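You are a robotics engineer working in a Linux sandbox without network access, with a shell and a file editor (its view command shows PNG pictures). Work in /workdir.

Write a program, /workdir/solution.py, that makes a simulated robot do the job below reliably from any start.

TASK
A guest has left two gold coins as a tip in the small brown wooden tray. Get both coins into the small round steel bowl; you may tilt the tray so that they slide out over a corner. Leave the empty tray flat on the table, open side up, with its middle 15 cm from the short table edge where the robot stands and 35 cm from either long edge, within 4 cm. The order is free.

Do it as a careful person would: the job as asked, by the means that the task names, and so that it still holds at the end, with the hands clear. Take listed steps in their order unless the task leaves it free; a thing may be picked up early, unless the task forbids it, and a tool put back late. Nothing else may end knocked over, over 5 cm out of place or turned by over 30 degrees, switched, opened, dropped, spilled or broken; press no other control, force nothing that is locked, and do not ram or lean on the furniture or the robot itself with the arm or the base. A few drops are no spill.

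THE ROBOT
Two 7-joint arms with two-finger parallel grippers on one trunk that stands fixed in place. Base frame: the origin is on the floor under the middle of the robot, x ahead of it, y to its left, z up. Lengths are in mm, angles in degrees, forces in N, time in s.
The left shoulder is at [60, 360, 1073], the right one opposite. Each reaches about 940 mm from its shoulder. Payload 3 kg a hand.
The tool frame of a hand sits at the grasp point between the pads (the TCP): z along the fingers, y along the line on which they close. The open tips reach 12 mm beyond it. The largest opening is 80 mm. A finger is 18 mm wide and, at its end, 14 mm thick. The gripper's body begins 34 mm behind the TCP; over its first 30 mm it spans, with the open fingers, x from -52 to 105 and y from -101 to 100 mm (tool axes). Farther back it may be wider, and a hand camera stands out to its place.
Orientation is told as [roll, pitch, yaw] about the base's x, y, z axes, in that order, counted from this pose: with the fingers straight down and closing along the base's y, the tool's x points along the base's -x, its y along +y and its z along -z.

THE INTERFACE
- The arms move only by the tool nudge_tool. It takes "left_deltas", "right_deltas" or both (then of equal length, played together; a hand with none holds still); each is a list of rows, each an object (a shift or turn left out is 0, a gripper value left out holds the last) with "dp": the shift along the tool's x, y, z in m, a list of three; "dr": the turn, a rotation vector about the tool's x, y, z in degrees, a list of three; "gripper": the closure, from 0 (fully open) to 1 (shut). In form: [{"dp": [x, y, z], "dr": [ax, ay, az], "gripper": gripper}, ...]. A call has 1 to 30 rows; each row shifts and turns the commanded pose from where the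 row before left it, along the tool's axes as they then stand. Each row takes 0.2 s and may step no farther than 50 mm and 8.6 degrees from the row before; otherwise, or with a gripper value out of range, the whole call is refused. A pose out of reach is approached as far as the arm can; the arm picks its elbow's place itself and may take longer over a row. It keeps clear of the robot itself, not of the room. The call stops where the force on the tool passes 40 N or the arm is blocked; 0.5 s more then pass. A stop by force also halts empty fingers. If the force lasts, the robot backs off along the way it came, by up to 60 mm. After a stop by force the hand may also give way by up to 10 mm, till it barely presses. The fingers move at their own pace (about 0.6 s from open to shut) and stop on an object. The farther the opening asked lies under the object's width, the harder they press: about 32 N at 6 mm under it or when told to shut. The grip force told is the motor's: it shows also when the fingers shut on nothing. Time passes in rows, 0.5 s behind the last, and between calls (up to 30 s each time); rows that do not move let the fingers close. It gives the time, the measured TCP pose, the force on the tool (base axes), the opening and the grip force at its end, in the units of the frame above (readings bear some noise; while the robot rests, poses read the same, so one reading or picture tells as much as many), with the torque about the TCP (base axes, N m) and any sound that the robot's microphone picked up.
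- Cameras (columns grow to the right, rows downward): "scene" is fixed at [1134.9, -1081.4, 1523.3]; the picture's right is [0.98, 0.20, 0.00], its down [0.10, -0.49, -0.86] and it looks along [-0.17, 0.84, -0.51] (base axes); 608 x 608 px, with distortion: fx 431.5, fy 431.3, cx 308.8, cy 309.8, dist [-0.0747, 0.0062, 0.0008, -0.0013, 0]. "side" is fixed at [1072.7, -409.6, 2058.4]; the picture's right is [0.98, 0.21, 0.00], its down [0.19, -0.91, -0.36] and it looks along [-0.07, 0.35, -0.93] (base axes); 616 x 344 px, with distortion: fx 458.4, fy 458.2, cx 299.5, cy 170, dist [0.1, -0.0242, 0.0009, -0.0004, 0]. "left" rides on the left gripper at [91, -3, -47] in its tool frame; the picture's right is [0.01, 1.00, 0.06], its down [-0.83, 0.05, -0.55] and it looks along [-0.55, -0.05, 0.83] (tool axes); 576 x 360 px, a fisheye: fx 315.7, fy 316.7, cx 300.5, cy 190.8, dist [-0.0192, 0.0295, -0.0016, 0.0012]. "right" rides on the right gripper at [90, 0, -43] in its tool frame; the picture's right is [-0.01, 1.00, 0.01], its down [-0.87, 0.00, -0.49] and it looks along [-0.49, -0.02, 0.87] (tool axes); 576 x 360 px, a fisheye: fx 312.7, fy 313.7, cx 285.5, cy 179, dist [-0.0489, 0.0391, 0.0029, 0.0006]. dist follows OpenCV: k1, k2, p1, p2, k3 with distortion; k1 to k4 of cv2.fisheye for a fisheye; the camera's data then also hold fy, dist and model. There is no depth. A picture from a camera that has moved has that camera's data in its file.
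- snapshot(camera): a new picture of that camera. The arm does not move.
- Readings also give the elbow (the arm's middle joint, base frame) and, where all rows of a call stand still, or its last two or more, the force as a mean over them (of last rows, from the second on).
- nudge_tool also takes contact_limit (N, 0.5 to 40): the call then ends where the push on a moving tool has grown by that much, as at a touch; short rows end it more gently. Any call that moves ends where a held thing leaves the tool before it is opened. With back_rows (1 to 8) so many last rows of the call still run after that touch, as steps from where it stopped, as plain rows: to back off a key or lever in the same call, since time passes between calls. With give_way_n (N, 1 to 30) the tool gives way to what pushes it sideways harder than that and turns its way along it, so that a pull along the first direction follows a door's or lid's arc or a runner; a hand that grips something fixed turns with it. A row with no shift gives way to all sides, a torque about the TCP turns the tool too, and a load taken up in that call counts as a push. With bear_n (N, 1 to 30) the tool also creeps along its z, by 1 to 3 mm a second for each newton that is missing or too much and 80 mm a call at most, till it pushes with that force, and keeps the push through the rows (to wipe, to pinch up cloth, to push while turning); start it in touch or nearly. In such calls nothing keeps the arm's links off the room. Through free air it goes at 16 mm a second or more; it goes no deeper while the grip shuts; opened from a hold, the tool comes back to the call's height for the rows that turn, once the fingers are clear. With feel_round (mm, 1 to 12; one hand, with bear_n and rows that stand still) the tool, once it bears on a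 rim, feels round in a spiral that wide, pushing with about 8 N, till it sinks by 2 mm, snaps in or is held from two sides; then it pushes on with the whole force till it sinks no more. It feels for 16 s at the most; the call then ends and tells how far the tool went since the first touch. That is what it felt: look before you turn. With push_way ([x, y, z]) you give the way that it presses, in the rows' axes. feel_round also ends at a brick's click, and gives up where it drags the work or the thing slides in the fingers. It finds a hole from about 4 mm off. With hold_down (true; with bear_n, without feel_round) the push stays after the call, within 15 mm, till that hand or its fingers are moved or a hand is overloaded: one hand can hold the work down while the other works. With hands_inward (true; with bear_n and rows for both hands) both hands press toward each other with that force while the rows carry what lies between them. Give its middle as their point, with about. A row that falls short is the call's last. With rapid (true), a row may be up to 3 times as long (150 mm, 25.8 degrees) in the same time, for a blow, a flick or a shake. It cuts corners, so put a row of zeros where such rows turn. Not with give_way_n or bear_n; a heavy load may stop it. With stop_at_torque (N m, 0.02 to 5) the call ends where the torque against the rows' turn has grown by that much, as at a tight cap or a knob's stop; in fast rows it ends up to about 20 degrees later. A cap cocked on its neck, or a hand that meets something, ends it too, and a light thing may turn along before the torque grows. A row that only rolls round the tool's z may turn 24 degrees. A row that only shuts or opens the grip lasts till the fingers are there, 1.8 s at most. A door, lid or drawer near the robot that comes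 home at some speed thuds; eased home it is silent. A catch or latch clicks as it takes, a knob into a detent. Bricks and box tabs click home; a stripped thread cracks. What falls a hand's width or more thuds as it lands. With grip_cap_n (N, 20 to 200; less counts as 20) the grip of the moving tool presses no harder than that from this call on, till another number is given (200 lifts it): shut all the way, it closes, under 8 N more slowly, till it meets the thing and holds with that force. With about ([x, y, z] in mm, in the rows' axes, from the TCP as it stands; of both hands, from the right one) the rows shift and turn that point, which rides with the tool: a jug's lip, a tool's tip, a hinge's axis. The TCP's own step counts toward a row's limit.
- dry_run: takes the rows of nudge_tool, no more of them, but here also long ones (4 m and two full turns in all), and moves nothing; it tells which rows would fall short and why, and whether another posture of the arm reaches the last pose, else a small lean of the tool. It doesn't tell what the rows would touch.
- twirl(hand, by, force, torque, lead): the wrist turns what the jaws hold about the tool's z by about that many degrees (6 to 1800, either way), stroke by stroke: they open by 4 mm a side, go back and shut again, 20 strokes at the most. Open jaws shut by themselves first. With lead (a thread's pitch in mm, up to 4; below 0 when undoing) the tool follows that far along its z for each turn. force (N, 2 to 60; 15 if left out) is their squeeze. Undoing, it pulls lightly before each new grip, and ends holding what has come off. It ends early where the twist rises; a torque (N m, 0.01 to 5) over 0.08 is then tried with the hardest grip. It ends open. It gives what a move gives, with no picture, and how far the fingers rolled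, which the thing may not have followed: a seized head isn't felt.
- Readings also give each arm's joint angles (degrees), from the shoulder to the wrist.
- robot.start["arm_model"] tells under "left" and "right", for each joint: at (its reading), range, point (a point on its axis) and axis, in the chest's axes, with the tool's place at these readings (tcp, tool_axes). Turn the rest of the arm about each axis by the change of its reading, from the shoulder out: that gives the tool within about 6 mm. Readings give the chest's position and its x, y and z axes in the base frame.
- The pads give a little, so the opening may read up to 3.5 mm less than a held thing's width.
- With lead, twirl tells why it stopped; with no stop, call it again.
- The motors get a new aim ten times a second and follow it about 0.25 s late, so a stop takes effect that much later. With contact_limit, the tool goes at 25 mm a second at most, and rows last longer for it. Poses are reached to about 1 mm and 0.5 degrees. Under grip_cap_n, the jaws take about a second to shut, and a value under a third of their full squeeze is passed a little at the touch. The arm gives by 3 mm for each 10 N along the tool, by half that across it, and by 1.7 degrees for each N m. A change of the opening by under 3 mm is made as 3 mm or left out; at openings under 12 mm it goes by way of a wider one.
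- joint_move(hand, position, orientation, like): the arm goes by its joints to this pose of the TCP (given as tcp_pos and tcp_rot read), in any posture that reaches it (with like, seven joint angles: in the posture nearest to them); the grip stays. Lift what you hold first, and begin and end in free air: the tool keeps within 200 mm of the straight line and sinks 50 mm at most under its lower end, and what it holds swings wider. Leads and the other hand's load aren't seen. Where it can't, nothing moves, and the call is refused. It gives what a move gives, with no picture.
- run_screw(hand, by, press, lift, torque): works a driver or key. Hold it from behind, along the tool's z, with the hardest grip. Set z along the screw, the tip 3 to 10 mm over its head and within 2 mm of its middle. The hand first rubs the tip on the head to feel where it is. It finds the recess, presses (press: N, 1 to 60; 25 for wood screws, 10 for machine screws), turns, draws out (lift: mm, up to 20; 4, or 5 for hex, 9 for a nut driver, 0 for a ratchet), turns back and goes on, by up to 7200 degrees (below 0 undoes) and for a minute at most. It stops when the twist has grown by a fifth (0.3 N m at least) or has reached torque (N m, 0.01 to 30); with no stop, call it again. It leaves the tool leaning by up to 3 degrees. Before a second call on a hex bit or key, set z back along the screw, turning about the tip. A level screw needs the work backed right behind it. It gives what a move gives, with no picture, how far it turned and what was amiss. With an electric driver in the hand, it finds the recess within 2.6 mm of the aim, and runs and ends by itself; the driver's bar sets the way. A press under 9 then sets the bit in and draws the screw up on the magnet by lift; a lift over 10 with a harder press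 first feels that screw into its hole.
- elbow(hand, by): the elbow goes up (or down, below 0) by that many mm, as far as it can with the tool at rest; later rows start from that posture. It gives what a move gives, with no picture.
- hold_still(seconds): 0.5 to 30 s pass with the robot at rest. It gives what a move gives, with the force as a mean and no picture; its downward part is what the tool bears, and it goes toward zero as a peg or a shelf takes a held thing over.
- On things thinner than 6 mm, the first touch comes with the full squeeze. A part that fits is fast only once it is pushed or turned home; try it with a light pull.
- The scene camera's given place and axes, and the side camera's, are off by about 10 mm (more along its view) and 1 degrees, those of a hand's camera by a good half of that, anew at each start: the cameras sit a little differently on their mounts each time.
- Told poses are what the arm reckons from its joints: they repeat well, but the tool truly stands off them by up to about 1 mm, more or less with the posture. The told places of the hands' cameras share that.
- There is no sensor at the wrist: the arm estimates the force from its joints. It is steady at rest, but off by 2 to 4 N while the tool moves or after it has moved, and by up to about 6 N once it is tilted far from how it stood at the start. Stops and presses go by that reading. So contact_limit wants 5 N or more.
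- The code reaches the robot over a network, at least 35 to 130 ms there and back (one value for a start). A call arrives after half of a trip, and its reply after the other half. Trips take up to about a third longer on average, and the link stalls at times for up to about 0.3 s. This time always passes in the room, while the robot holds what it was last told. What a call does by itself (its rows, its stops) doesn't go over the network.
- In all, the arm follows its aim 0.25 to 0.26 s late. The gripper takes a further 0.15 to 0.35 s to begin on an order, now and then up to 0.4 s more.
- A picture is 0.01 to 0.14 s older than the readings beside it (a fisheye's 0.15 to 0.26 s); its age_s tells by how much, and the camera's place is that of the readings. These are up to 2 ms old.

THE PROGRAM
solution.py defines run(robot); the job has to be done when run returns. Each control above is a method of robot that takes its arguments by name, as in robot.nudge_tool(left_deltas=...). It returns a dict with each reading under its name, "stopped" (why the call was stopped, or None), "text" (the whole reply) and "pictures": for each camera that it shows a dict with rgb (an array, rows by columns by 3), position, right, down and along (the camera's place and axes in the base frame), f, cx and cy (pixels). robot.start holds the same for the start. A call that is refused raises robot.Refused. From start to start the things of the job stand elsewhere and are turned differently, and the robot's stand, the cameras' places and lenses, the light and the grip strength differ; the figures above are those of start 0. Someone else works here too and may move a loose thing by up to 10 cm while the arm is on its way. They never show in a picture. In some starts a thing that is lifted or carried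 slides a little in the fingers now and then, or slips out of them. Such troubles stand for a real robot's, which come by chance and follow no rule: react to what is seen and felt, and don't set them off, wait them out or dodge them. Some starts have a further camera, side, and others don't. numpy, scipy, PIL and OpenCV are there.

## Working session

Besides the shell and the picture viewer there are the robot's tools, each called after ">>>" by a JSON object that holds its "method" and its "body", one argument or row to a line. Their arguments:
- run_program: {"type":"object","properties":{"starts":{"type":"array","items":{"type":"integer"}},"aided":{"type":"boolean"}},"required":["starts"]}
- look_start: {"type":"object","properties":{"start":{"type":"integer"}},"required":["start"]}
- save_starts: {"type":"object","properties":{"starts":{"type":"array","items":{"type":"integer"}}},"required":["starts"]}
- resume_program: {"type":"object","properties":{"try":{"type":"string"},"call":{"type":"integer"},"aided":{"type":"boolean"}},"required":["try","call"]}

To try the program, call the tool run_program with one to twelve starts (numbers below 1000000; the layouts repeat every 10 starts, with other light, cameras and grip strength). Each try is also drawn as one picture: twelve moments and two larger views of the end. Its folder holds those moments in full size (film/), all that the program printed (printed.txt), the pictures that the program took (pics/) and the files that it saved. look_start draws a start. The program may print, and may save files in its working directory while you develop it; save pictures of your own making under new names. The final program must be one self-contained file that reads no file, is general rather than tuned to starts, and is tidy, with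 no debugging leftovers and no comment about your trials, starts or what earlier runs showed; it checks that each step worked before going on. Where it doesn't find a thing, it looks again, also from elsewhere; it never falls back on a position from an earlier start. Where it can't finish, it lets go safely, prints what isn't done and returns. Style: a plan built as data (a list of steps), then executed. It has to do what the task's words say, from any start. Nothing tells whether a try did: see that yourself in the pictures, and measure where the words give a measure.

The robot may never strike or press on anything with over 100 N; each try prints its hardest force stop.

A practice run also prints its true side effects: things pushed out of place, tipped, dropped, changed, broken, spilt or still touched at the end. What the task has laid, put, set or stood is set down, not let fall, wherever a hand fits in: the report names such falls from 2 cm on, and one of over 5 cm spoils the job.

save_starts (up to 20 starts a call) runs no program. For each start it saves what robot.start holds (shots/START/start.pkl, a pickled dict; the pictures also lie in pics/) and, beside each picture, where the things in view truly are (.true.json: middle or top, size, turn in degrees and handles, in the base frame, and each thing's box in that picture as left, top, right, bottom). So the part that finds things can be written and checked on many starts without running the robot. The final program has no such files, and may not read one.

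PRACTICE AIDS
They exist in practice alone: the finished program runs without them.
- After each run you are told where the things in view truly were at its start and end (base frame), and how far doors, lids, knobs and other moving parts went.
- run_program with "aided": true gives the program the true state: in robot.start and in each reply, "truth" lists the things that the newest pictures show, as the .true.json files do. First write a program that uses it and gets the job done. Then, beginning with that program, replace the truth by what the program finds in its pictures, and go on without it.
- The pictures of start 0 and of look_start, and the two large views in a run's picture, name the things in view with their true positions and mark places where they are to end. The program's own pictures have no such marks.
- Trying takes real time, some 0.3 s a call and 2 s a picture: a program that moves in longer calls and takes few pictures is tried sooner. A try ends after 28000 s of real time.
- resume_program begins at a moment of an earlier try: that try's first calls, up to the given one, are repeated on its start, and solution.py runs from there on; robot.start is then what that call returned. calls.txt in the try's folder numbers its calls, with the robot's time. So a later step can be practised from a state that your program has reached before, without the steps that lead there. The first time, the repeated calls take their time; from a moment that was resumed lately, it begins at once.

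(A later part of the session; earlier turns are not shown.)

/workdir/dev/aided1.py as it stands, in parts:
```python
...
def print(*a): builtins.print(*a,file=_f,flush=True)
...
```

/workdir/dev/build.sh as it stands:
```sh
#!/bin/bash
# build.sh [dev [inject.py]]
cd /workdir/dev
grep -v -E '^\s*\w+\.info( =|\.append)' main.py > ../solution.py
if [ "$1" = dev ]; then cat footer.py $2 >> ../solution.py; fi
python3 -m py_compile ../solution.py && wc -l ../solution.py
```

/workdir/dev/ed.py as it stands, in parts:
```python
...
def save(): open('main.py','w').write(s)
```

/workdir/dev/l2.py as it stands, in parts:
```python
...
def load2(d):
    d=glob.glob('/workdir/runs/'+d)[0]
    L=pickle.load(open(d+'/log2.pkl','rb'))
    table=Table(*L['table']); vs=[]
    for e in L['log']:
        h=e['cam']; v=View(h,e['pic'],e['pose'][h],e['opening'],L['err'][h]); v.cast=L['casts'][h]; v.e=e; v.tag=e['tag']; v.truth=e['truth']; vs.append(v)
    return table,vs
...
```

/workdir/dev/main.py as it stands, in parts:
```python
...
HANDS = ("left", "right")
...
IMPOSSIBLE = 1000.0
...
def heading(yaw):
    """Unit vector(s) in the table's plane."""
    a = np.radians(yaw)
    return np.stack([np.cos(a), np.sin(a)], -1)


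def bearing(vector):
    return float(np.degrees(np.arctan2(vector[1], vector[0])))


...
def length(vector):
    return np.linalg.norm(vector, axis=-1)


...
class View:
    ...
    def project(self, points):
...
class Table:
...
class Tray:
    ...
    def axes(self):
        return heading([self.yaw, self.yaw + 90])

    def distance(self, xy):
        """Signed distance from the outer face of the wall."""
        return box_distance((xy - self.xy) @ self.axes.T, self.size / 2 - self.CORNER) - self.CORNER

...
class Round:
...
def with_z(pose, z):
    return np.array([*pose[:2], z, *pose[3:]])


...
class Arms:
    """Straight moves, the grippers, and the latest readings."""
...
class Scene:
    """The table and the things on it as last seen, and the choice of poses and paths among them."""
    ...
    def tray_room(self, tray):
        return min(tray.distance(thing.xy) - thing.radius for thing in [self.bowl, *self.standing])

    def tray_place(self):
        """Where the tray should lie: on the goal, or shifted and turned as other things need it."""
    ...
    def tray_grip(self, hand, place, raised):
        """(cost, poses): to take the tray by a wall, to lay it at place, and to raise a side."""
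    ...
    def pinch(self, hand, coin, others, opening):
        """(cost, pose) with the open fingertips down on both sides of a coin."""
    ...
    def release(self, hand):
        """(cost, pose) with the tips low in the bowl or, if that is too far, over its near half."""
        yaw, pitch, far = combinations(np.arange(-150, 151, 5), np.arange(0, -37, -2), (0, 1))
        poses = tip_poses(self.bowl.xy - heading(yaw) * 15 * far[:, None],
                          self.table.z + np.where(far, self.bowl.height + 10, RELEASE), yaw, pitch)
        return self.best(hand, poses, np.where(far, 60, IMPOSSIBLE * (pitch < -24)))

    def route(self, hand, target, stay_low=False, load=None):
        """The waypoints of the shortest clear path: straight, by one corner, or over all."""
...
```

>>> {"method": "run_program", "body": {
  "starts": [1060,2171,3282,4393,5404,6515,7626,8737,9848,10959,11061,12172]
}}

```text
start 1060: the program ran to its end; ended at 104 s after 76 calls; force stops 0; side effects: none; picture: runs/012_start1060/film.png
truly, at the start (base frame, mm): coin middle [698.0, -236.0, 754.0], turned -5.0 degrees; small steel bowl middle [666.0, 103.0, 767.0], turned 5.0 degrees; coin middle [751.0, -240.0, 754.0], turned -5.0 degrees; bill tray middle [725.0, -238.0, 760.0], turned -5.0 degrees; first aisle table top [1069.0, -75.0, 749.0], turned -5.0 degrees; nozzle cap middle [867.0, -107.0, 936.0], turned 33.0 degrees; jar cap middle [936.0, 6.0, 822.0], turned 67.0 degrees; ketchup bottle middle [867.0, -107.0, 829.0], turned 33.0 degrees; chilli flakes jar middle [936.0, 6.0, 780.0], turned 67.0 degrees
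truly, at the end (base frame, mm): coin middle [666.0, 103.0, 755.0], turned 0.0 degrees; small steel bowl middle [666.0, 103.0, 767.0], turned 5.0 degrees; coin middle [664.0, 101.0, 754.0], turned -12.0 degrees; bill tray middle [621.0, -37.0, 760.0], turned -5.0 degrees; first aisle table top [1069.0, -75.0, 749.0], turned -5.0 degrees
Done: both coins are in the bowl, and the tray lies at its place.

start 2171: the program ran to its end; ended at 110 s after 76 calls; force stops 0; side effects: none; picture: runs/012_start2171/film.png
truly, at the start (base frame, mm): coin middle [686.0, -220.0, 753.0], turned -5.0 degrees; small steel bowl middle [770.0, 4.0, 767.0], turned 13.0 degrees; coin middle [734.0, -224.0, 753.0], turned -5.0 degrees; bill tray middle [710.0, -222.0, 759.0], turned -5.0 degrees; first aisle table top [1054.0, -59.0, 748.0], turned -5.0 degrees; nozzle cap middle [870.0, -27.0, 935.0], turned -11.0 degrees; ketchup bottle middle [870.0, -27.0, 828.0], turned -11.0 degrees; jar cap middle [969.0, 28.0, 822.0], turned 79.0 degrees
truly, at the end (base frame, mm): coin middle [767.0, 6.0, 755.0], turned -46.0 degrees; small steel bowl middle [769.0, 5.0, 767.0], turned 13.0 degrees; coin middle [768.0, 5.0, 753.0], turned -45.0 degrees; bill tray middle [608.0, -22.0, 759.0], turned -5.0 degrees; first aisle table top [1054.0, -59.0, 748.0], turned -5.0 degrees
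Done: both coins are in the bowl, and the tray lies at its place.

start 3282: the program ran to its end; ended at 117 s after 77 calls; force stops 0; side effects: none; picture: runs/012_start3282/film.png
truly, at the start (base frame, mm): coin middle [718.0, -101.0, 747.0], turned 4.0 degrees; small steel bowl middle [793.0, 219.0, 760.0], turned -64.0 degrees; coin middle [769.0, -98.0, 747.0], turned 4.0 degrees; bill tray middle [743.0, -100.0, 753.0], turned 4.0 degrees; first aisle table top [1061.0, 111.0, 741.0], turned 4.0 degrees; nozzle cap middle [866.0, 45.0, 928.0], turned -14.0 degrees; ketchup bottle middle [866.0, 45.0, 821.0], turned -14.0 degrees; jar cap middle [977.0, 201.0, 815.0], turned 29.0 degrees; chilli flakes jar middle [977.0, 201.0, 772.0], turned 29.0 degrees
truly, at the end (base frame, mm): coin middle [792.0, 216.0, 748.0], turned 24.0 degrees; small steel bowl middle [793.0, 217.0, 760.0], turned -64.0 degrees; coin middle [791.0, 218.0, 746.0], turned 18.0 degrees; bill tray middle [614.0, 86.0, 753.0], turned 3.0 degrees; first aisle table top [1061.0, 111.0, 741.0], turned 4.0 degrees
Done: both coins are in the bowl, and the tray lies at its place.

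start 4393: the program ran to its end; ended at 116 s after 77 calls; force stops 0; side effects: none; picture: runs/012_start4393/film.png
truly, at the start (base frame, mm): coin middle [671.0, -124.0, 756.0], turned -2.0 degrees; small steel bowl middle [774.0, 136.0, 769.0], turned 163.0 degrees; coin middle [725.0, -126.0, 756.0], turned -2.0 degrees; bill tray middle [698.0, -125.0, 762.0], turned -2.0 degrees; first aisle table top [1034.0, 54.0, 751.0], turned -2.0 degrees; nozzle cap middle [850.0, 24.0, 938.0], turned -63.0 degrees; ketchup bottle middle [850.0, 24.0, 831.0], turned -63.0 degrees
truly, at the end (base frame, mm): coin middle [772.0, 136.0, 758.0], turned 0.0 degrees; small steel bowl middle [774.0, 136.0, 769.0], turned 163.0 degrees; coin middle [772.0, 136.0, 756.0], turned 13.0 degrees; bill tray middle [589.0, 75.0, 762.0], turned -2.0 degrees; first aisle table top [1034.0, 54.0, 751.0], turned -2.0 degrees
Done: both coins are in the bowl, and the tray lies at its place.

start 5404: the program ran to its end; ended at 110 s after 77 calls; force stops 0; side effects: none; picture: runs/012_start5404/film.png
truly, at the start (base frame, mm): coin middle [684.0, -218.0, 743.0], turned -5.0 degrees; small steel bowl middle [775.0, 75.0, 757.0], turned 67.0 degrees; coin middle [731.0, -223.0, 743.0], turned -5.0 degrees; bill tray middle [708.0, -221.0, 749.0], turned -5.0 degrees; nozzle cap middle [884.0, 5.0, 925.0], turned -54.0 degrees; ketchup bottle middle [884.0, 5.0, 818.0], turned -54.0 degrees; jar cap middle [892.0, -126.0, 812.0], turned 176.0 degrees; jar cap middle [957.0, -12.0, 812.0], turned 68.0 degrees
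truly, at the end (base frame, mm): coin middle [775.0, 74.0, 746.0], turned 22.0 degrees; small steel bowl middle [775.0, 75.0, 757.0], turned 67.0 degrees; coin middle [776.0, 74.0, 744.0], turned 21.0 degrees; bill tray middle [607.0, -21.0, 749.0], turned -5.0 degrees; first aisle table top [1053.0, -61.0, 738.0], turned -5.0 degrees
Done: both coins are in the bowl, and the tray lies at its place.

start 6515: the program ran to its end; ended at 110 s after 80 calls; force stops 0; side effects: none; picture: runs/012_start6515/film.png
truly, at the start (base frame, mm): coin middle [676.0, -76.0, 755.0], turned 5.0 degrees; small steel bowl middle [719.0, 72.0, 769.0], turned -12.0 degrees; coin middle [725.0, -72.0, 755.0], turned 5.0 degrees; bill tray middle [701.0, -74.0, 761.0], turned 5.0 degrees; nozzle cap middle [813.0, 174.0, 937.0], turned 10.0 degrees; ketchup bottle middle [813.0, 174.0, 830.0], turned 10.0 degrees; jar cap middle [895.0, 196.0, 824.0], turned 89.0 degrees; chilli flakes jar middle [895.0, 196.0, 781.0], turned 89.0 degrees; jar cap middle [896.0, 34.0, 824.0], turned 154.0 degrees; fork middle [980.0, 160.0, 829.0], turned 144.0 degrees
truly, at the end (base frame, mm): coin middle [718.0, 75.0, 757.0], turned -8.0 degrees; small steel bowl middle [718.0, 74.0, 769.0], turned -12.0 degrees; coin middle [719.0, 75.0, 755.0], turned -2.0 degrees; bill tray middle [570.0, 102.0, 761.0], turned 5.0 degrees; nozzle cap middle [813.0, 174.0, 937.0], turned 10.0 degrees
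Done: both coins are in the bowl, and the tray lies at its place.

start 7626: the program ran to its end; ended at 114 s after 77 calls; force stops 0; side effects: none; picture: runs/012_start7626/film.png
truly, at the start (base frame, mm): coin middle [640.0, -208.0, 747.0], turned -4.0 degrees; small steel bowl middle [787.0, 61.0, 760.0], turned -103.0 degrees; coin middle [693.0, -211.0, 747.0], turned -4.0 degrees; bill tray middle [666.0, -209.0, 754.0], turned -4.0 degrees; first aisle table top [1008.0, -43.0, 742.0], turned -4.0 degrees; nozzle cap middle [830.0, -49.0, 929.0], turned 7.0 degrees; ketchup bottle middle [830.0, -49.0, 822.0], turned 7.0 degrees; jar cap middle [902.0, 40.0, 816.0], turned 101.0 degrees; chilli flakes jar middle [902.0, 40.0, 773.0], turned 101.0 degrees
truly, at the end (base frame, mm): coin middle [784.0, 58.0, 749.0], turned 8.0 degrees; small steel bowl middle [784.0, 58.0, 760.0], turned -103.0 degrees; coin middle [785.0, 61.0, 747.0], turned -9.0 degrees; bill tray middle [562.0, -12.0, 754.0], turned -4.0 degrees; first aisle table top [1008.0, -43.0, 742.0], turned -4.0 degrees
Done: both coins are in the bowl, and the tray lies at its place.

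start 8737: the program ran to its end; ended at 111 s after 77 calls; force stops 0; side effects: none; picture: runs/012_start8737/film.png
truly, at the start (base frame, mm): coin middle [722.0, -105.0, 751.0], turned 2.0 degrees; small steel bowl middle [662.0, 209.0, 765.0], turned -20.0 degrees; coin middle [772.0, -103.0, 751.0], turned 2.0 degrees; bill tray middle [747.0, -104.0, 757.0], turned 2.0 degrees; first aisle table top [1070.0, 98.0, 746.0], turned 2.0 degrees; nozzle cap middle [860.0, 135.0, 933.0], turned -31.0 degrees
truly, at the end (base frame, mm): coin middle [663.0, 211.0, 753.0], turned 13.0 degrees; small steel bowl middle [662.0, 210.0, 765.0], turned -19.0 degrees; coin middle [663.0, 209.0, 751.0], turned 12.0 degrees; bill tray middle [619.0, 83.0, 757.0], turned 2.0 degrees; first aisle table top [1070.0, 98.0, 746.0], turned 2.0 degrees
Done: both coins are in the bowl, and the tray lies at its place.

start 9848: the program ran to its end; ended at 113 s after 77 calls; force stops 0; side effects: none; picture: runs/012_start9848/film.png
truly, at the start (base frame, mm): coin middle [695.0, -124.0, 756.0], turned 1.0 degrees; small steel bowl middle [771.0, 88.0, 769.0], turned 125.0 degrees; coin middle [749.0, -123.0, 756.0], turned 1.0 degrees; bill tray middle [722.0, -123.0, 762.0], turned 1.0 degrees; first aisle table top [1049.0, 71.0, 750.0], turned 1.0 degrees; nozzle cap middle [886.0, 22.0, 937.0], turned -13.0 degrees; ketchup bottle middle [886.0, 22.0, 830.0], turned -13.0 degrees; jar cap middle [975.0, 160.0, 824.0], turned 50.0 degrees; chilli flakes jar middle [975.0, 160.0, 781.0], turned 50.0 degrees
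truly, at the end (base frame, mm): coin middle [771.0, 87.0, 757.0], turned 11.0 degrees; small steel bowl middle [771.0, 88.0, 769.0], turned 125.0 degrees; coin middle [770.0, 87.0, 755.0], turned 6.0 degrees; bill tray middle [602.0, 69.0, 762.0], turned 1.0 degrees; first aisle table top [1049.0, 71.0, 750.0], turned 1.0 degrees
Done: both coins are in the bowl, and the tray lies at its place.

start 10959: the program ran to its end; ended at 112 s after 78 calls; force stops 0; side effects: none; picture: runs/012_start10959/film.png
truly, at the start (base frame, mm): coin middle [714.0, -122.0, 746.0], turned 0.0 degrees; small steel bowl middle [800.0, -12.0, 759.0], turned 108.0 degrees; coin middle [765.0, -122.0, 746.0], turned 0.0 degrees; bill tray middle [739.0, -122.0, 752.0], turned 0.0 degrees; first aisle table top [1069.0, 68.0, 741.0], turned 0.0 degrees; nozzle cap middle [907.0, 40.0, 928.0], turned -28.0 degrees; jar cap middle [942.0, 153.0, 814.0], turned 50.0 degrees; ketchup bottle middle [907.0, 40.0, 821.0], turned -28.0 degrees
truly, at the end (base frame, mm): coin middle [797.0, -10.0, 748.0], turned -19.0 degrees; small steel bowl middle [799.0, -11.0, 759.0], turned 107.0 degrees; coin middle [798.0, -10.0, 746.0], turned -11.0 degrees; bill tray middle [617.0, 73.0, 752.0], turned 0.0 degrees; first aisle table top [1069.0, 68.0, 741.0], turned 0.0 degrees
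Done: both coins are in the bowl, and the tray lies at its place.

start 11061: the program ran to its end; ended at 112 s after 76 calls; force stops 0; side effects: none; picture: runs/012_start11061/film.png
truly, at the start (base frame, mm): coin middle [686.0, -220.0, 753.0], turned -5.0 degrees; small steel bowl middle [770.0, 4.0, 767.0], turned 13.0 degrees; coin middle [734.0, -224.0, 753.0], turned -5.0 degrees; bill tray middle [710.0, -222.0, 759.0], turned -5.0 degrees; first aisle table top [1054.0, -59.0, 748.0], turned -5.0 degrees; nozzle cap middle [870.0, -27.0, 935.0], turned -11.0 degrees; ketchup bottle middle [870.0, -27.0, 828.0], turned -11.0 degrees
truly, at the end (base frame, mm): coin middle [767.0, 5.0, 755.0], turned -41.0 degrees; small steel bowl middle [770.0, 4.0, 767.0], turned 13.0 degrees; coin middle [766.0, 5.0, 753.0], turned -30.0 degrees; bill tray middle [607.0, -22.0, 759.0], turned -4.0 degrees; first aisle table top [1054.0, -59.0, 748.0], turned -5.0 degrees
Done: both coins are in the bowl, and the tray lies at its place.

start 12172: the program ran to its end; ended at 115 s after 77 calls; force stops 0; side effects: none; picture: runs/012_start12172/film.png
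truly, at the start (base frame, mm): coin middle [718.0, -101.0, 747.0], turned 4.0 degrees; small steel bowl middle [793.0, 219.0, 760.0], turned -64.0 degrees; coin middle [769.0, -98.0, 747.0], turned 4.0 degrees; bill tray middle [743.0, -100.0, 753.0], turned 4.0 degrees; first aisle table top [1061.0, 111.0, 741.0], turned 4.0 degrees; nozzle cap middle [866.0, 45.0, 928.0], turned -14.0 degrees; ketchup bottle middle [866.0, 45.0, 821.0], turned -14.0 degrees; jar cap middle [977.0, 201.0, 815.0], turned 29.0 degrees; jar cap middle [952.0, 36.0, 815.0], turned 176.0 degrees
truly, at the end (base frame, mm): coin middle [794.0, 220.0, 748.0], turned 24.0 degrees; small steel bowl middle [793.0, 220.0, 760.0], turned -64.0 degrees; coin middle [793.0, 220.0, 746.0], turned 19.0 degrees; bill tray middle [609.0, 79.0, 753.0], turned 4.0 degrees; first aisle table top [1061.0, 111.0, 741.0], turned 4.0 degrees
Done: both coins are in the bowl, and the tray lies at its place.
```

```bash
cd /workdir/dev && cp ../solution.py final_a.py && ls ../shots | head -3 && cat > t_lay.py <<'EOF'
import pickle, glob, json, numpy as np, types, collections
from main import *
np.set_printoptions(precision=0, suppress=True)
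L={0:((1069,-75),-5,(725,-238),(666,103),(867,-107)),1:((1054,-59),-5,(710,-222),(770,4),(870,-27)),2:((1061,111),4,(743,-100),(793,219),(866,45)),
3:((1034,54),-2,(698,-125),(774,136),(850,24)),4:((1053,-61),-5,(708,-220),(775,75),(884,6)),5:((1012,144),5,(701,-74),(719,72),(813,174)),
6:((1008,-43),-4,(666,-209),(787,61),(830,-49)),7:((1070,98),2,(747,-104),(662,209),(860,135)),8:((1049,71),1,(722,-123),(771,88),(886,22)),9:((1069,68),0,(739,-122),(800,-12),(907,40))}
for k,(c,y,*p) in L.items():
    e=np.array(c)-600*heading(y); print(k,e,[(np.array(q)-e)@heading([y,y+90]).T for q in p])
st=pickle.load(open(sorted(glob.glob('../shots/*/start.pkl'))[0],'rb'))
arms=Arms(types.SimpleNamespace(start=st))
rng=np.random.default_rng(0); res=collections.Counter()
for n in range(400):
    yaw=rng.uniform(-6,6); t=Table(np.array([rng.uniform(400,485),rng.uniform(-50,110)]),yaw,rng.uniform(735,755)); A=heading([yaw,yaw+90])
    P=lambda a,b: t.edge+np.array([a,b])@A
    s=rng.uniform(.93,1.06)
    tray=Tray(P(rng.uniform(250,295),rng.uniform(-205,-170)),yaw,np.array([134,93.])*s)
    bottle=Round(P(rng.uniform(395,445),rng.uniform(-60,60)),29,215.)
    while True:
        bl=(rng.uniform(150,385),rng.uniform(-100,200)); bowl=Round(P(*bl),42,37.)
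        if tray.distance(bowl.xy)>60 and length(bowl.xy-bottle.xy)>95: break
    sc=Scene(arms,t,tray,bowl); sc.standing=[bottle]
    out='ok'
    try:
        pl=sc.tray_place(); 
        (c,ps),h=min(((sc.tray_grip(h,pl,None),h) for h in HANDS),key=lambda o:o[0][0])
        if c>=IMPOSSIBLE: out='grip'
        else:
            take,leave=ps
            arms.readings=dict(st); arms.readings[h+'_tcp_pos']=with_z(take,take[2]+12)[:3]; arms.readings[h+'_tcp_rot']=[0,0,take[3]]
            load=Tray(heading([take[3],take[3]+90])@(tray.xy-take[:2]),tray.yaw-take[3],tray.size)
            sc.route(h,with_z(leave,leave[2]+12),True,load)
            sc.tray=pl
            rel={h:sc.release(h) for h in HANDS}; h=min(HANDS,key=lambda h:rel[h][0])
            if rel[h][0]>=IMPOSSIBLE: out='release'
            elif rel[h][1][2]>t.z+45: out='far'
            else:
                coins=[Round(pl.xy+d*pl.axes[0],13.5,6) for d in (-25*s,25*s)]
                coins.sort(key=lambda c:length(c.xy-bowl.xy))
                if sc.pinch(h,coins[0],coins[1:],36)[0]>=IMPOSSIBLE or sc.pinch(h,coins[1],[],36)[0]>=IMPOSSIBLE: out='pinch'
                if sc.tray_room(pl)<3: out='tight'
    except Failed as e: out=str(e)
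    res[out]+=1
    if out!='ok': print(out,'edge',t.edge,'bowl',np.array(bl),bowl.xy,'bottle',bottle.xy-bowl.xy)
print(res)
EOF
python3 t_lay.py; ./build.sh dev inj_slip.py
```

```text
0
1
10
0 [471. -23.] [array([ 272., -192.]), array([183., 142.]), array([402., -49.])]
1 [456.  -7.] [array([ 272., -192.]), array([312.,  38.]), array([414.,  16.])]
2 [462.  69.] [array([ 268., -188.]), array([340., 126.]), array([401., -52.])]
3 [434.  75.] [array([ 270., -191.]), array([337.,  73.]), array([417., -36.])]
4 [455.  -9.] [array([ 270., -188.]), array([311., 111.]), array([426.,  52.])]
5 [414.  92.] [array([ 271., -190.]), array([302., -46.]), array([404.,  47.])]
6 [409.  -1.] [array([ 270., -189.]), array([372.,  88.]), array([423., -18.])]
7 [470.  77.] [array([ 270., -191.]), array([196., 125.]), array([391.,  44.])]
8 [449.  61.] [array([ 270., -188.]), array([322.,  22.]), array([436., -46.])]
9 [469.  68.] [array([ 270., -190.]), array([331., -80.]), array([438., -28.])]
there is no clear path edge [455.  48.] bowl [241. -59.] [698.  -2.] bottle [183.  89.]
something stands where the tray should lie edge [476. -14.] bowl [164.   1.] [639. -17.] bottle [244.  39.]
something stands where the tray should lie edge [402.  65.] bowl [166.   3.] [568.  72.] bottle [232.  43.]
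something stands where the tray should lie edge [481.  98.] bowl [189.  19.] [670. 123.] bottle [239.  15.]
something stands where the tray should lie edge [450.   1.] bowl [167.  50.] [611.  68.] bottle [256.  31.]
there is no clear path edge [430. -23.] bowl [216. -43.] [649. -43.] bottle [177.  89.]
something stands where the tray should lie edge [483. -33.] bowl [169.   6.] [652. -38.] bottle [259.   5.]
something stands where the tray should lie edge [414.  60.] bowl [193. -27.] [609.  43.] bottle [250. -17.]
something stands where the tray should lie edge [416.   1.] bowl [152. -12.] [569.  -2.] bottle [248.  69.]
there is no clear path edge [448.  53.] bowl [211. -26.] [657.  18.] bottle [194.  58.]
there is no clear path edge [464.  85.] bowl [226. -54.] [693.  45.] bottle [200. 107.]
there is no clear path edge [430.  19.] bowl [237. -37.] [670.   4.] bottle [184.  80.]
there is no clear path edge [433. -24.] bowl [213. -85.] [ 637. -127.] bottle [212.  79.]
something stands where the tray should lie edge [475.  31.] bowl [160. -44.] [635.  -9.] bottle [274.  43.]
something stands where the tray should lie edge [453.  36.] bowl [196. -19.] [648.  10.] bottle [238.   8.]
there is no clear path edge [449.  18.] bowl [168. -92.] [607. -90.] bottle [243. 128.]
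something stands where the tray should lie edge [428.  56.] bowl [162. -33.] [593.  36.] bottle [245.   3.]
there is no clear path edge [425.  66.] bowl [153. -84.] [586.  -3.] bottle [233. 127.]
there is no clear path edge [471. -24.] bowl [229. -25.] [697. -71.] bottle [195.  25.]
there is no clear path edge [401. 107.] bowl [202. -38.] [605.  87.] bottle [219.  -1.]
there is no clear path edge [472.  81.] bowl [176. -90.] [656.   8.] bottle [213.  93.]
tight edge [453. 102.] bowl [209.  -2.] [662. 111.] bottle [206.  13.]
there is no clear path edge [464.  -5.] bowl [204. -48.] [662. -71.] bottle [204.  63.]
there is no clear path edge [483. -32.] bowl [233. -45.] [711. -97.] bottle [210.  48.]
there is no clear path edge [445. 103.] bowl [194. -41.] [640.  66.] bottle [224.  21.]
something stands where the tray should lie edge [449.   7.] bowl [174. -21.] [623. -10.] bottle [251.  47.]
something stands where the tray should lie edge [407. 107.] bowl [173. -16.] [581. 107.] bottle [229.  66.]
something stands where the tray should lie edge [404.  84.] bowl [157.  14.] [562.  86.] bottle [271. -86.]
something stands where the tray should lie edge [448. -21.] bowl [169.  45.] [621.  11.] bottle [257. -73.]
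there is no clear path edge [415.  20.] bowl [223. -49.] [639. -21.] bottle [173.  99.]
tight edge [465.  35.] bowl [179.  50.] [645.  78.] bottle [257. -30.]
there is no clear path edge [406. 105.] bowl [242. -64.] [647.  37.] bottle [158.  70.]
something stands where the tray should lie edge [477.  34.] bowl [154.  30.] [629.  75.] bottle [284.  11.]
something stands where the tray should lie edge [455.  74.] bowl [172.  10.] [627.  78.] bottle [236.  33.]
there is no clear path edge [441. -22.] bowl [187. -57.] [627. -83.] bottle [223.   7.]
tight edge [429. -26.] bowl [206.   1.] [635. -26.] bottle [202. -15.]
something stands where the tray should lie edge [440.  51.] bowl [193.  -6.] [633.  55.] bottle [203.  71.]
something stands where the tray should lie edge [417.  75.] bowl [154. -19.] [572.  70.] bottle [287.  -8.]
something stands where the tray should lie edge [445. -14.] bowl [187.  16.] [632. -15.] bottle [242. -59.]
something stands where the tray should lie edge [472.  81.] bowl [187.  21.] [660.  94.] bottle [226. -40.]
tight edge [481. -29.] bowl [191.  38.] [672.   6.] bottle [212.  -6.]
something stands where the tray should lie edge [418.  67.] bowl [196. -25.] [615.  46.] bottle [208.  76.]
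there is no clear path edge [446.  16.] bowl [175. -71.] [625. -45.] bottle [225. 102.]
something stands where the tray should lie edge [436.  42.] bowl [152.  37.] [591.  65.] bottle [259. -68.]
something stands where the tray should lie edge [447. 103.] bowl [174.  -1.] [621. 102.] bottle [254.  38.]
there is no clear path edge [449.  34.] bowl [169. -50.] [619. -10.] bottle [229.  44.]
there is no clear path edge [405. -49.] bowl [178. -62.] [ 581. -118.] bottle [220.  56.]
there is no clear path edge [462.   8.] bowl [172. -63.] [635. -53.] bottle [268.  84.]
there is no clear path edge [419.  47.] bowl [212. -50.] [626. -23.] bottle [188.  24.]
tight edge [461. 103.] bowl [206.  12.] [667. 101.] bottle [192. -57.]
something stands where the tray should lie edge [445. -30.] bowl [190. -31.] [635. -62.] bottle [226.  20.]
something stands where the tray should lie edge [482.  -1.] bowl [151. -37.] [631. -48.] bottle [243. -15.]
something stands where the tray should lie edge [418. -13.] bowl [165. -39.] [584. -46.] bottle [252.  21.]
something stands where the tray should lie edge [447.  34.] bowl [189.  17.] [636.  45.] bottle [238.   6.]
something stands where the tray should lie edge [416.  47.] bowl [157.   5.] [573.  36.] bottle [256. -63.]
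something stands where the tray should lie edge [419.  64.] bowl [167.   3.] [585.  58.] bottle [271.  20.]
there is no clear path edge [408.  48.] bowl [226. -77.] [638. -16.] bottle [179. 121.]
Counter({'ok': 343, 'something stands where the tray should lie': 29, 'there is no clear path': 23, 'tight': 5})
1491 ../solution.py
```

>>> {"method": "run_program", "body": {
  "starts": [31,33,44,46,48,49],
  "aided": true
}}

```text
start 31: the program ran to its end; ended at 211 s after 146 calls; force stops 0; side effects: none; picture: runs/013_start31/film.png
truly, at the start (base frame, mm): coin middle [686.0, -220.0, 753.0], turned -5.0 degrees; small steel bowl middle [770.0, 4.0, 767.0], turned 13.0 degrees; coin middle [734.0, -224.0, 753.0], turned -5.0 degrees; bill tray middle [710.0, -222.0, 759.0], turned -5.0 degrees; first aisle table top [1054.0, -59.0, 748.0], turned -5.0 degrees; nozzle cap middle [870.0, -27.0, 935.0], turned -11.0 degrees; ketchup bottle middle [870.0, -27.0, 828.0], turned -11.0 degrees
truly, at the end (base frame, mm): coin middle [765.0, -88.0, 753.0], turned -24.0 degrees; small steel bowl middle [766.0, -89.0, 767.0], turned 15.0 degrees; coin middle [765.0, -87.0, 755.0], turned -29.0 degrees; bill tray middle [607.0, -24.0, 759.0], turned -5.0 degrees; first aisle table top [1054.0, -59.0, 748.0], turned -5.0 degrees
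put both coins into the bowl: wall -0 -> tray d 4 bowl d 95 z 13 tilt 80
   tilt_tray [ 1.  -0.1]
Done: both coins are in the bowl, and the tray lies at its place.
goal [604.9 -22.8] z 748.3 cpu 23 pics 50

start 33: the program ran to its end; ended at 320 s after 210 calls; force stops 1, the hardest at 40 N; side effects: none; picture: runs/013_start33/film.png
truly, at the start (base frame, mm): coin middle [671.0, -124.0, 756.0], turned -2.0 degrees; small steel bowl middle [774.0, 136.0, 769.0], turned 163.0 degrees; coin middle [725.0, -126.0, 756.0], turned -2.0 degrees; bill tray middle [698.0, -125.0, 762.0], turned -2.0 degrees; nozzle cap middle [850.0, 24.0, 938.0], turned -63.0 degrees; ketchup bottle middle [850.0, 24.0, 831.0], turned -63.0 degrees; jar cap middle [946.0, 151.0, 824.0], turned 46.0 degrees; chilli flakes jar middle [946.0, 151.0, 782.0], turned 46.0 degrees; fork middle [1004.0, 72.0, 831.0], turned 138.0 degrees; jar cap middle [943.0, 0.0, 824.0], turned -147.0 degrees
truly, at the end (base frame, mm): coin middle [793.0, 141.0, 758.0], turned 159.0 degrees; small steel bowl middle [794.0, 140.0, 769.0], turned 161.0 degrees; coin middle [792.0, 140.0, 756.0], turned 59.0 degrees; bill tray middle [587.0, 69.0, 762.0], turned -2.0 degrees; first aisle table top [1034.0, 54.0, 751.0], turned -2.0 degrees
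put both coins into the bowl: rim 0 -> tray d 70 bowl d 50 z 2 tilt 180
put both coins into the bowl: rim 2 -> tray d 72 bowl d 47 z 4 tilt 180
put both coins into the bowl: the coin doesn't show where it was
put both coins into the bowl: the coin had to be dragged into the open first
put both coins into the bowl: the coin had to be dragged into the open first
put both coins into the bowl: rim -5 -> tray d 82 bowl d 40 z 14 tilt 99
put both coins into the bowl: rim -1 -> tray d 82 bowl d 40 z 14 tilt 100
   shift_bowl [718.3  91.4]
Done: both coins are in the bowl, and the tray lies at its place.
goal [585.9  67.8] z 750.4 cpu 32 pics 66

start 44: the program ran to its end; ended at 240 s after 157 calls; force stops 0; side effects: none; picture: runs/013_start44/film.png
truly, at the start (base frame, mm): coin middle [684.0, -218.0, 743.0], turned -5.0 degrees; small steel bowl middle [775.0, 75.0, 757.0], turned 67.0 degrees; coin middle [731.0, -223.0, 743.0], turned -5.0 degrees; bill tray middle [708.0, -221.0, 749.0], turned -5.0 degrees; first aisle table top [1053.0, -61.0, 738.0], turned -5.0 degrees; nozzle cap middle [884.0, 5.0, 925.0], turned -54.0 degrees
truly, at the end (base frame, mm): coin middle [841.0, 148.0, 746.0], turned 9.0 degrees; small steel bowl middle [841.0, 148.0, 757.0], turned 69.0 degrees; coin middle [841.0, 148.0, 744.0], turned -19.0 degrees; bill tray middle [614.0, -14.0, 749.0], turned -5.0 degrees; first aisle table top [1053.0, -61.0, 738.0], turned -5.0 degrees
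put both coins into the bowl: rim -3 -> tray d 82 bowl d 38 z 43 tilt 1
put both coins into the bowl: rim -0 -> tray d 129 bowl d 86 z 2 tilt 0
put both coins into the bowl: rim 1 -> tray d 153 bowl d 62 z 2 tilt 180
put both coins into the bowl: rim -1 -> tray d 119 bowl d 97 z 2 tilt 0
put both coins into the bowl: stopped in row 9 (left hand): the held thing left the tool; the commanded pose is now the measured one
Done: both coins are in the bowl, and the tray lies at its place.
goal [605.8 -21.5] z 738.1 cpu 20 pics 45

start 46: the program ran to its end; ended at 530 s after 342 calls; force stops 0; side effects: none; picture: runs/013_start46/film.png
truly, at the start (base frame, mm): coin middle [640.0, -208.0, 747.0], turned -4.0 degrees; small steel bowl middle [787.0, 61.0, 760.0], turned -103.0 degrees; coin middle [693.0, -211.0, 747.0], turned -4.0 degrees; bill tray middle [666.0, -209.0, 754.0], turned -4.0 degrees; first aisle table top [1008.0, -43.0, 742.0], turned -4.0 degrees; nozzle cap middle [830.0, -49.0, 929.0], turned 7.0 degrees; ketchup bottle middle [830.0, -49.0, 822.0], turned 7.0 degrees; jar cap middle [902.0, 40.0, 816.0], turned 101.0 degrees; chilli flakes jar middle [902.0, 40.0, 773.0], turned 101.0 degrees
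truly, at the end (base frame, mm): coin middle [788.0, 50.0, 749.0], turned -152.0 degrees; small steel bowl middle [802.0, 52.0, 760.0], turned -103.0 degrees; coin middle [805.0, 53.0, 747.0], turned -19.0 degrees; bill tray middle [561.0, -12.0, 754.0], turned -3.0 degrees; first aisle table top [1008.0, -43.0, 742.0], turned -4.0 degrees
put both coins into the bowl: rim -3 -> tray d 110 bowl d 47 z 2 tilt 0
put both coins into the bowl: the coin had to be dragged into the open first
put both coins into the bowl: rim -6 -> tray d 122 bowl d 34 z 39 tilt 0
   shift_bowl [700.9  46.2]
put both coins into the bowl: the coin doesn't show where it was
   tilt_tray [ 1.  -0.1]
   tilt_tray [0.1 1. ]
   tilt_tray [ 1.  -0.1]
A coin fell over the bowl and shows nowhere else; it is taken to be in it.
Done: both coins are in the bowl, and the tray lies at its place.
goal [559.2 -13. ] z 740.8 cpu 66 pics 128

start 48: the program ran to its end; ended at 685 s after 462 calls; force stops 0; side effects: none; picture: runs/013_start48/film.png
truly, at the start (base frame, mm): coin middle [695.0, -124.0, 756.0], turned 1.0 degrees; small steel bowl middle [771.0, 88.0, 769.0], turned 125.0 degrees; coin middle [749.0, -123.0, 756.0], turned 1.0 degrees; bill tray middle [722.0, -123.0, 762.0], turned 1.0 degrees; first aisle table top [1049.0, 71.0, 750.0], turned 1.0 degrees; nozzle cap middle [886.0, 22.0, 937.0], turned -13.0 degrees; ketchup bottle middle [886.0, 22.0, 830.0], turned -13.0 degrees
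truly, at the end (base frame, mm): coin middle [672.0, 76.0, 763.0], turned 89.0 degrees; small steel bowl middle [792.0, 93.0, 769.0], turned 131.0 degrees; coin middle [793.0, 95.0, 755.0], turned -60.0 degrees; bill tray middle [599.0, 66.0, 762.0], turned 3.0 degrees; first aisle table top [1049.0, 71.0, 750.0], turned 1.0 degrees
put both coins into the bowl: wall 4 -> tray d 44 bowl d 58 z 1 tilt 180
put both coins into the bowl: rim -3 -> tray d 50 bowl d 52 z 1 tilt 180
put both coins into the bowl: rim 2 -> tray d 21 bowl d 81 z 1 tilt 0
put both coins into the bowl: wall -0 -> tray d -0 bowl d 103 z 25 tilt 0
   tilt_tray [1. 0.]
   tilt_tray [-0.  1.]
   shift_bowl [572.2  67.3]
   tilt_tray [1. 0.]
   shift_bowl [718.7  89.1]
   tilt_tray [1. 0.]
   tilt_tray [-0.  1.]
   tilt_tray [1. 0.]
A coin fell over the bowl and shows nowhere else; it is taken to be in it.
Done: both coins are in the bowl, and the tray lies at its place.
goal [598.   65.6] z 749.9 cpu 85 pics 170

start 49: the program ran to its end; ended at 111 s after 78 calls; force stops 0; side effects: none; picture: runs/013_start49/film.png
truly, at the start (base frame, mm): coin middle [714.0, -122.0, 746.0], turned 0.0 degrees; small steel bowl middle [800.0, -12.0, 759.0], turned 108.0 degrees; coin middle [765.0, -122.0, 746.0], turned 0.0 degrees; bill tray middle [739.0, -122.0, 752.0], turned 0.0 degrees; first aisle table top [1069.0, 68.0, 741.0], turned 0.0 degrees
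truly, at the end (base frame, mm): coin middle [799.0, -11.0, 748.0], turned -16.0 degrees; small steel bowl middle [799.0, -11.0, 759.0], turned 107.0 degrees; coin middle [799.0, -11.0, 746.0], turned -12.0 degrees; bill tray middle [623.0, 67.0, 752.0], turned 0.0 degrees; first aisle table top [1069.0, 68.0, 741.0], turned 0.0 degrees
Done: both coins are in the bowl, and the tray lies at its place.
goal [619.7  68. ] z 741.8 cpu 13 pics 30
```

```bash
cd /workdir/runs && grep -n -B1 -E "^      >" 013_start48/trace.txt | grep -v "^--" | cut -c1-170 | sed -n 25,140p
```

```text
66-59 fill_bowl/transfer/faulty/carry_coin/go l 89.0 [733.5, 85.8, 804.1] [-0.3, -10.2] Fz 0.2 w 23.3 
67:      > coin [733.0, 86.0, 792.0] -133.0 179
68-60 fill_bowl/transfer/faulty/grip l 90.6 [733.5, 85.8, 803.7] [-0.3, -10.2] Fz 0.2 w 60.3 
69:      > coin [719.0, 87.0, 751.0] -125.0 180
82-74 fill_bowl/transfer/take_coin/carry_coin/go l 111.5 [715.8, 89.3, 803.8] [0.0, 0.1] Fz -0.5 w 23.5 
83:      > coin [719.0, 89.0, 792.0] -125.0 179
84-75 fill_bowl/transfer/faulty/carry_coin/go l 112.6 [729.4, 89.4, 803.6] [0.0, -4.5] Fz 0.6 w 23.5 
85:      > coin [733.0, 89.0, 792.0] -130.0 180
86-76 fill_bowl/transfer/faulty/grip l 114.4 [729.4, 89.3, 803.7] [0.0, -4.5] Fz 0.7 w 60.5 
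87:      > coin [691.0, 89.0, 751.0] -55.0 0
101-91 fill_bowl/transfer/take_coin/carry_coin/go l 135.6 [572.2, 67.9, 803.7] [-0.2, -29.7] Fz 0.9 w 23.7 
102:      > coin [571.0, 69.0, 792.0] 2.0 0
103-92 fill_bowl/transfer/faulty/carry_coin/go l 137.4 [669.9, 78.0, 803.9] [0.1, -25.2] Fz 0.3 w 23.5 
104:      > coin [669.0, 79.0, 792.0] 6.0 0
105-93 fill_bowl/transfer/faulty/grip l 139.0 [669.9, 77.9, 803.8] [0.1, -25.2] Fz 0.3 w 59.6 
106:      > coin [669.0, 79.0, 775.0] 6.0 0
117-105 fill_bowl/transfer/take_coin/touch_down/lower l 154.9 [689.8, 90.7, 769.4] [-0.3, -10.3] Fz -1.0 w 34.9 
118:      > coin [672.0, 79.0, 763.0] 11.0 80
121-108 fill_bowl/transfer/take_coin/grip l 159.9 [691.3, 91.2, 763.1] [0.2, -10.3] Fz 1.5 w 23.1 
122:      > coin [691.0, 92.0, 751.0] -56.0 0
123-109 fill_bowl/transfer/take_coin/carry_coin/go l 161.7 [690.3, 91.0, 804.4] [0.2, -9.7] Fz -0.4 w 23.1 
124:      > coin [691.0, 91.0, 793.0] -55.0 0
125-110 transfer/faulty/drop_in_bowl/carry_coin/go l 163.5 [773.4, 89.1, 804.7] [-0.4, -20.0] Fz -0.1 w 23.1 
126:      > coin [774.0, 89.0, 793.0] -65.0 1
127-112 fill_bowl/transfer/faulty/drop_in_bowl/lower l 165.7 [773.2, 89.2, 781.6] [0.2, -20.0] Fz 1.4 w 23.1 
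128:      > coin [773.0, 90.0, 770.0] -65.0 0
129-113 fill_bowl/transfer/faulty/drop_in_bowl/grip l 167.3 [773.2, 89.2, 781.8] [0.2, -20.0] Fz 1.5 w 29.2 
130:      > coin [773.0, 90.0, 755.0] -66.0 0
161-145 seek_coins/wrap/tilt_tray/carry_tray/grip l 209.3 [597.9, 114.1, 770.8] [-0.1, 0.9] Fz 0.9 w 4.0 
162:      > coin [672.0, 76.0, 763.0] 59.0 81
163-146 seek_coins/wrap/tilt_tray/carry_tray/go l 210.7 [598.1, 113.9, 781.8] [0.1, 0.9] Fz -1.3 w 4.0 
164:      > coin [672.0, 76.0, 763.0] 89.0 90
165:      > bill tray [600.0, 68.0, 773.0] 1.0 0
166-148 seek_coins/wrap/tilt_tray/carry_tray/go l 212.3 [553.1, 113.3, 782.5] [-0.2, 1.5] Fz 1.1 w 3.6 
167:      > bill tray [557.0, 67.0, 762.0] 2.0 0
168-149 seek_coins/wrap/tilt_tray/carry_tray/go l 214.4 [553.3, 112.9, 805.3] [-22.9, 0.6] Fz 0.2 w 3.6 
169:      > bill tray [564.0, 67.0, 787.0] 1.0 21
171-151 seek_coins/wrap/tilt_tray/carry_tray/go l 218.0 [553.0, 113.3, 783.0] [-0.7, 1.7] Fz 1.8 w 3.6 
172:      > bill tray [557.0, 67.0, 763.0] 2.0 0
203-183 seek_coins/wrap/tilt_tray/carry_tray/go l 263.0 [487.7, 65.9, 782.2] [0.1, -88.2] Fz 0.1 w 4.0 
204:      > bill tray [556.0, 67.0, 774.0] 2.0 0
205-185 seek_coins/wrap/tilt_tray/carry_tray/go l 264.7 [488.9, 21.5, 781.6] [-0.5, -88.1] Fz -1.0 w 4.0 
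206:      > bill tray [557.0, 23.0, 773.0] 2.0 1
207-186 seek_coins/wrap/tilt_tray/carry_tray/go l 266.7 [489.3, 21.5, 805.3] [23.3, -88.2] Fz -0.4 w 4.0 
208:      > bill tray [557.0, 25.0, 796.0] 2.0 23
210-188 seek_coins/wrap/tilt_tray/carry_tray/go l 270.3 [488.3, 21.6, 782.1] [-0.5, -87.7] Fz -0.4 w 4.0 
211:      > bill tray [557.0, 23.0, 773.0] 2.0 1
212-189 tilt_tray/carry_tray/let_go/set_down/lower l 273.6 [488.4, 21.3, 770.5] [-0.2, -87.7] Fz 3.4 w 4.0 
213:      > bill tray [557.0, 23.0, 762.0] 3.0 0
242-218 fill_bowl/seek_coins/wrap/shift_bowl/go l 315.8 [742.1, 87.0, 790.4] [-0.1, 6.4] Fz 0.4 w 17.6 
243:      > coin [793.0, 95.0, 755.0] -60.0 0
244:      > small steel bowl [792.0, 93.0, 769.0] 131.0 0
276-251 seek_coins/wrap/tilt_tray/carry_tray/go l 360.3 [554.1, 69.7, 782.2] [-0.2, 2.4] Fz -1.4 w 4.0 
277:      > bill tray [557.0, 24.0, 774.0] 3.0 0
279-254 seek_coins/wrap/tilt_tray/carry_tray/go l 363.5 [553.4, 70.0, 805.0] [-23.2, 2.5] Fz 0.2 w 4.0 
280:      > bill tray [559.0, 24.0, 798.0] 3.0 23
282-256 seek_coins/wrap/tilt_tray/carry_tray/go l 367.1 [554.3, 69.4, 782.3] [0.7, 2.6] Fz -0.5 w 4.0 
283:      > bill tray [557.0, 24.0, 774.0] 3.0 1
284-257 tilt_tray/carry_tray/let_go/set_down/lower l 370.3 [554.3, 69.2, 770.4] [0.0, 2.6] Fz 5.4 w 4.0 
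285:      > bill tray [557.0, 23.0, 762.0] 3.0 0
337-310 seek_coins/wrap/tilt_tray/carry_tray/go l 443.9 [554.5, 70.6, 781.8] [0.2, 2.7] Fz 0.0 w 4.0 
338:      > bill tray [557.0, 25.0, 774.0] 3.0 1
340-313 seek_coins/wrap/tilt_tray/carry_tray/go l 447.2 [553.8, 70.2, 806.1] [-23.2, 3.1] Fz -0.4 w 4.0 
341:      > bill tray [560.0, 25.0, 799.0] 3.0 23
343-315 seek_coins/wrap/tilt_tray/carry_tray/go l 451.0 [554.3, 71.6, 781.1] [0.2, 2.8] Fz 0.1 w 4.0 
344:      > bill tray [558.0, 25.0, 773.0] 3.0 1
345-316 tilt_tray/carry_tray/let_go/set_down/lower l 454.0 [554.9, 70.7, 770.3] [-0.2, 2.8] Fz 3.3 w 4.0 
346:      > bill tray [558.0, 25.0, 762.0] 3.0 0
376-347 seek_coins/wrap/tilt_tray/carry_tray/go l 497.7 [488.9, 22.5, 782.4] [0.0, -87.1] Fz -1.7 w 4.0 
377:      > bill tray [557.0, 26.0, 775.0] 3.0 0
378-349 seek_coins/wrap/tilt_tray/carry_tray/go l 499.3 [489.6, -22.3, 781.8] [0.0, -87.5] Fz -0.8 w 4.0 
379:      > bill tray [558.0, -19.0, 774.0] 3.0 0
380-350 seek_coins/wrap/tilt_tray/carry_tray/go l 501.4 [489.9, -21.7, 805.4] [23.1, -87.1] Fz -1.2 w 4.0 
381:      > bill tray [558.0, -15.0, 797.0] 3.0 23
383-352 seek_coins/wrap/tilt_tray/carry_tray/go l 505.0 [488.8, -22.6, 782.1] [0.3, -87.3] Fz 0.2 w 4.0 
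384:      > bill tray [557.0, -20.0, 774.0] 3.0 0
385-353 tilt_tray/carry_tray/let_go/set_down/lower l 508.2 [488.7, -22.7, 770.1] [-0.1, -87.4] Fz 3.3 w 4.0 
386:      > bill tray [557.0, -20.0, 762.0] 3.0 0
417-385 seek_coins/wrap/tilt_tray/carry_tray/go r 558.6 [558.4, -65.6, 782.2] [0.3, 2.8] Fz -1.9 w 4.0 
418:      > bill tray [556.0, -19.0, 774.0] 3.0 0
420-388 seek_coins/wrap/tilt_tray/carry_tray/go r 561.8 [558.4, -65.0, 805.5] [-23.3, 3.0] Fz -1.7 w 4.0 
421:      > bill tray [559.0, -18.0, 798.0] 3.0 23
423-390 seek_coins/wrap/tilt_tray/carry_tray/go r 565.5 [559.3, -65.1, 781.4] [0.0, 2.8] Fz 0.1 w 4.0 
424:      > bill tray [557.0, -19.0, 773.0] 3.0 0
425-391 tilt_tray/carry_tray/let_go/set_down/lower r 568.5 [559.9, -65.5, 770.2] [0.0, 2.8] Fz 1.8 w 4.0 
426:      > bill tray [557.0, -19.0, 762.0] 3.0 0
469-434 seek_coins/look_for_coins/look/travel/go r 637.0 [813.3, -157.1, 960.3] [-0.1, 0.9] Fz 1.8 w 79.8 
470:      > fan of folded napkins [1142.0, 50.0, 816.0] 91.0 0
475-439 leave_no_coin/look_for_coins/look/travel/go l 647.5 [765.8, 93.6, 907.4] [-0.1, 0.6] Fz 0.8 w 79.8 
476:      > fan of folded napkins [1126.0, 95.0, 811.0] 91.0 0
490-454 place_tray/carry_tray/go r 671.0 [557.8, -65.3, 781.9] [0.0, 3.1] Fz -1.5 w 4.0 
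491:      > bill tray [555.0, -19.0, 774.0] 3.0 0
492-456 place_tray/carry_tray/go r 673.0 [600.0, 19.4, 782.0] [-0.3, 2.6] Fz -1.4 w 4.0 
493:      > bill tray [598.0, 66.0, 774.0] 3.0 0
494-457 place_tray/carry_tray/let_go/set_down/lower r 676.0 [601.1, 19.2, 769.9] [-0.1, 2.5] Fz 0.2 w 4.0 
495:      > bill tray [599.0, 66.0, 762.0] 3.0 0
```

```bash
cd /workdir/runs && grep -n "stopped" 013_start33/trace.txt | grep -v "changed by as much" | cut -c1-250; grep -n -B8 -A5 -E "passed|40 N|over" 013_start33/trace.txt | cut -c1-230 | head -40
```

```text
108:97 fill_bowl/transfer/drag_coin/touch_down/lower l 153.1 [719.5, 122.5, 766.5] [0.2, 9.7] Fz 0.1 w 10.0 stopped in row 5 (left hand): the force on the tool passed its limit at 40 N (the readings
100-90 fill_bowl/inspect/look/travel/go l 140.1 [748.1, 139.3, 902.9] [-0.1, -2.1] Fz 0.0 w 80.0 
101-   see 31 False [774.4 136.1] [(215, 851, 25), (88, 944, -1)]
102-92 nearby/inspect/look/travel/go l 142.6 [560.1, 71.7, 902.4] [0.0, -2.0] Fz 0.2 w 80.0 
103-   see 32 (array([586.6,  68.6]), -2, array([140.3,  96.6])) [773.1 135.9] [(215, 851, 25), (88, 944, -1)]
104-94 fill_bowl/transfer/drag_coin/travel/go l 145.5 [719.0, 122.8, 811.5] [0.3, 10.2] Fz 0.0 w 0.0 
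105-95 fill_bowl/transfer/drag_coin/touch_down/lower l 148.6 [719.3, 122.6, 772.6] [-0.1, 10.1] Fz 0.7 w 0.0 
106-96 fill_bowl/transfer/drag_coin/touch_down/lower l 151.6 [720.8, 122.0, 766.9] [-0.1, 10.1] Fz 0.9 w 0.0 stopped in row 11 (left hand): the force on the tool changed by as much as was asked; the 
107-      > coin [699.0, 139.0, 754.0] -177.0 180
108:97 fill_bowl/transfer/drag_coin/touch_down/lower l 153.1 [719.5, 122.5, 766.5] [0.2, 9.7] Fz 0.1 w 10.0 stopped in row 5 (left hand): the force on the tool passed its limit at 40 N (the readings
109-      > coin [699.0, 143.0, 752.0] -176.0 180
110-98 fill_bowl/transfer/drag_coin/touch_down l 153.9 [719.6, 122.6, 766.3] [0.1, 9.7] Fz 0.1 w 0.0 
111-99 fill_bowl/transfer/drag_coin l 158.0 [719.8, 86.1, 764.9] [-0.1, 10.2] Fz 5.4 w 0.0 
112-      > coin [718.0, 91.0, 752.0] 175.0 180
113-100 let_go/rise/go l 159.8 [719.2, 86.9, 811.3] [-0.1, 10.1] Fz -1.4 w 0.0 
```

```bash
cd /workdir/dev && cat l2.py && cat > t_st.py <<'EOF'
from l2 import *
from PIL import Image
ims=[]
for run,p,n0 in (('013_start48',np.array([672,76,763.]),156),('010_start45',np.array([677,127,764.]),66)):
    d=pickle.load(open(f'../runs/{run}/log2.pkl','rb'))
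    table,views=load2(run)
    k=0; done=set()
    for v,l in zip(views,d['log']):
        if l['n']<n0: continue
        px=v.project(p); dd=p-v.place; sl=np.degrees(np.arctan2(length(dd[:2]),-dd[2])); key=(round(sl/4),round(bearing(dd)/15))
        if key in done or not(30<px[0]<546 and 30<px[1]<330): continue
        done.add(key)
        x,y=px.astype(int); im=cv2.resize(v.rgb[y-30:y+30,x-30:x+30].astype(np.uint8),(150,150))
        cv2.putText(im,'%d %d %d'%(sl,bearing(dd),length(dd)),(2,12),0,0.45,(0,255,0)); ims.append(im); k+=1
        if k==24: break
    while len(ims)%8: ims.append(np.zeros_like(ims[0]))
Image.fromarray(np.vstack([np.hstack(ims[i:i+8]) for i in range(0,len(ims),8)])).save('m.png')
EOF
python3 t_st.py
```

```text
import pickle,glob,numpy as np,cv2
from main import *
from common import sheet
np.set_printoptions(precision=1,suppress=True,linewidth=200)
def load2(d):
    d=glob.glob('/workdir/runs/'+d)[0]
    L=pickle.load(open(d+'/log2.pkl','rb'))
    table=Table(*L['table']); vs=[]
    for e in L['log']:
        h=e['cam']; v=View(h,e['pic'],e['pose'][h],e['opening'],L['err'][h]); v.cast=L['casts'][h]; v.e=e; v.tag=e['tag']; v.truth=e['truth']; vs.append(v)
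    return table,vs
def crop(v,p,r=60):
    c=v.project(np.array(p,float)); 
    return cv2.getRectSubPix(v.rgb,(2*r,2*r),tuple(map(float,c)))
import os
def states(pat):
    for f in sorted(glob.glob(f'/workdir/dev/set/{pat}.pkl')):
        d=os.path.basename(f)[:-4]
        t,vs=load2(d)
        for i,tray,bowl,st,sb in pickle.load(open(f,'rb')):
            yield d,i,vs[i],Scene(None,t,tray,bowl),st,sb
```

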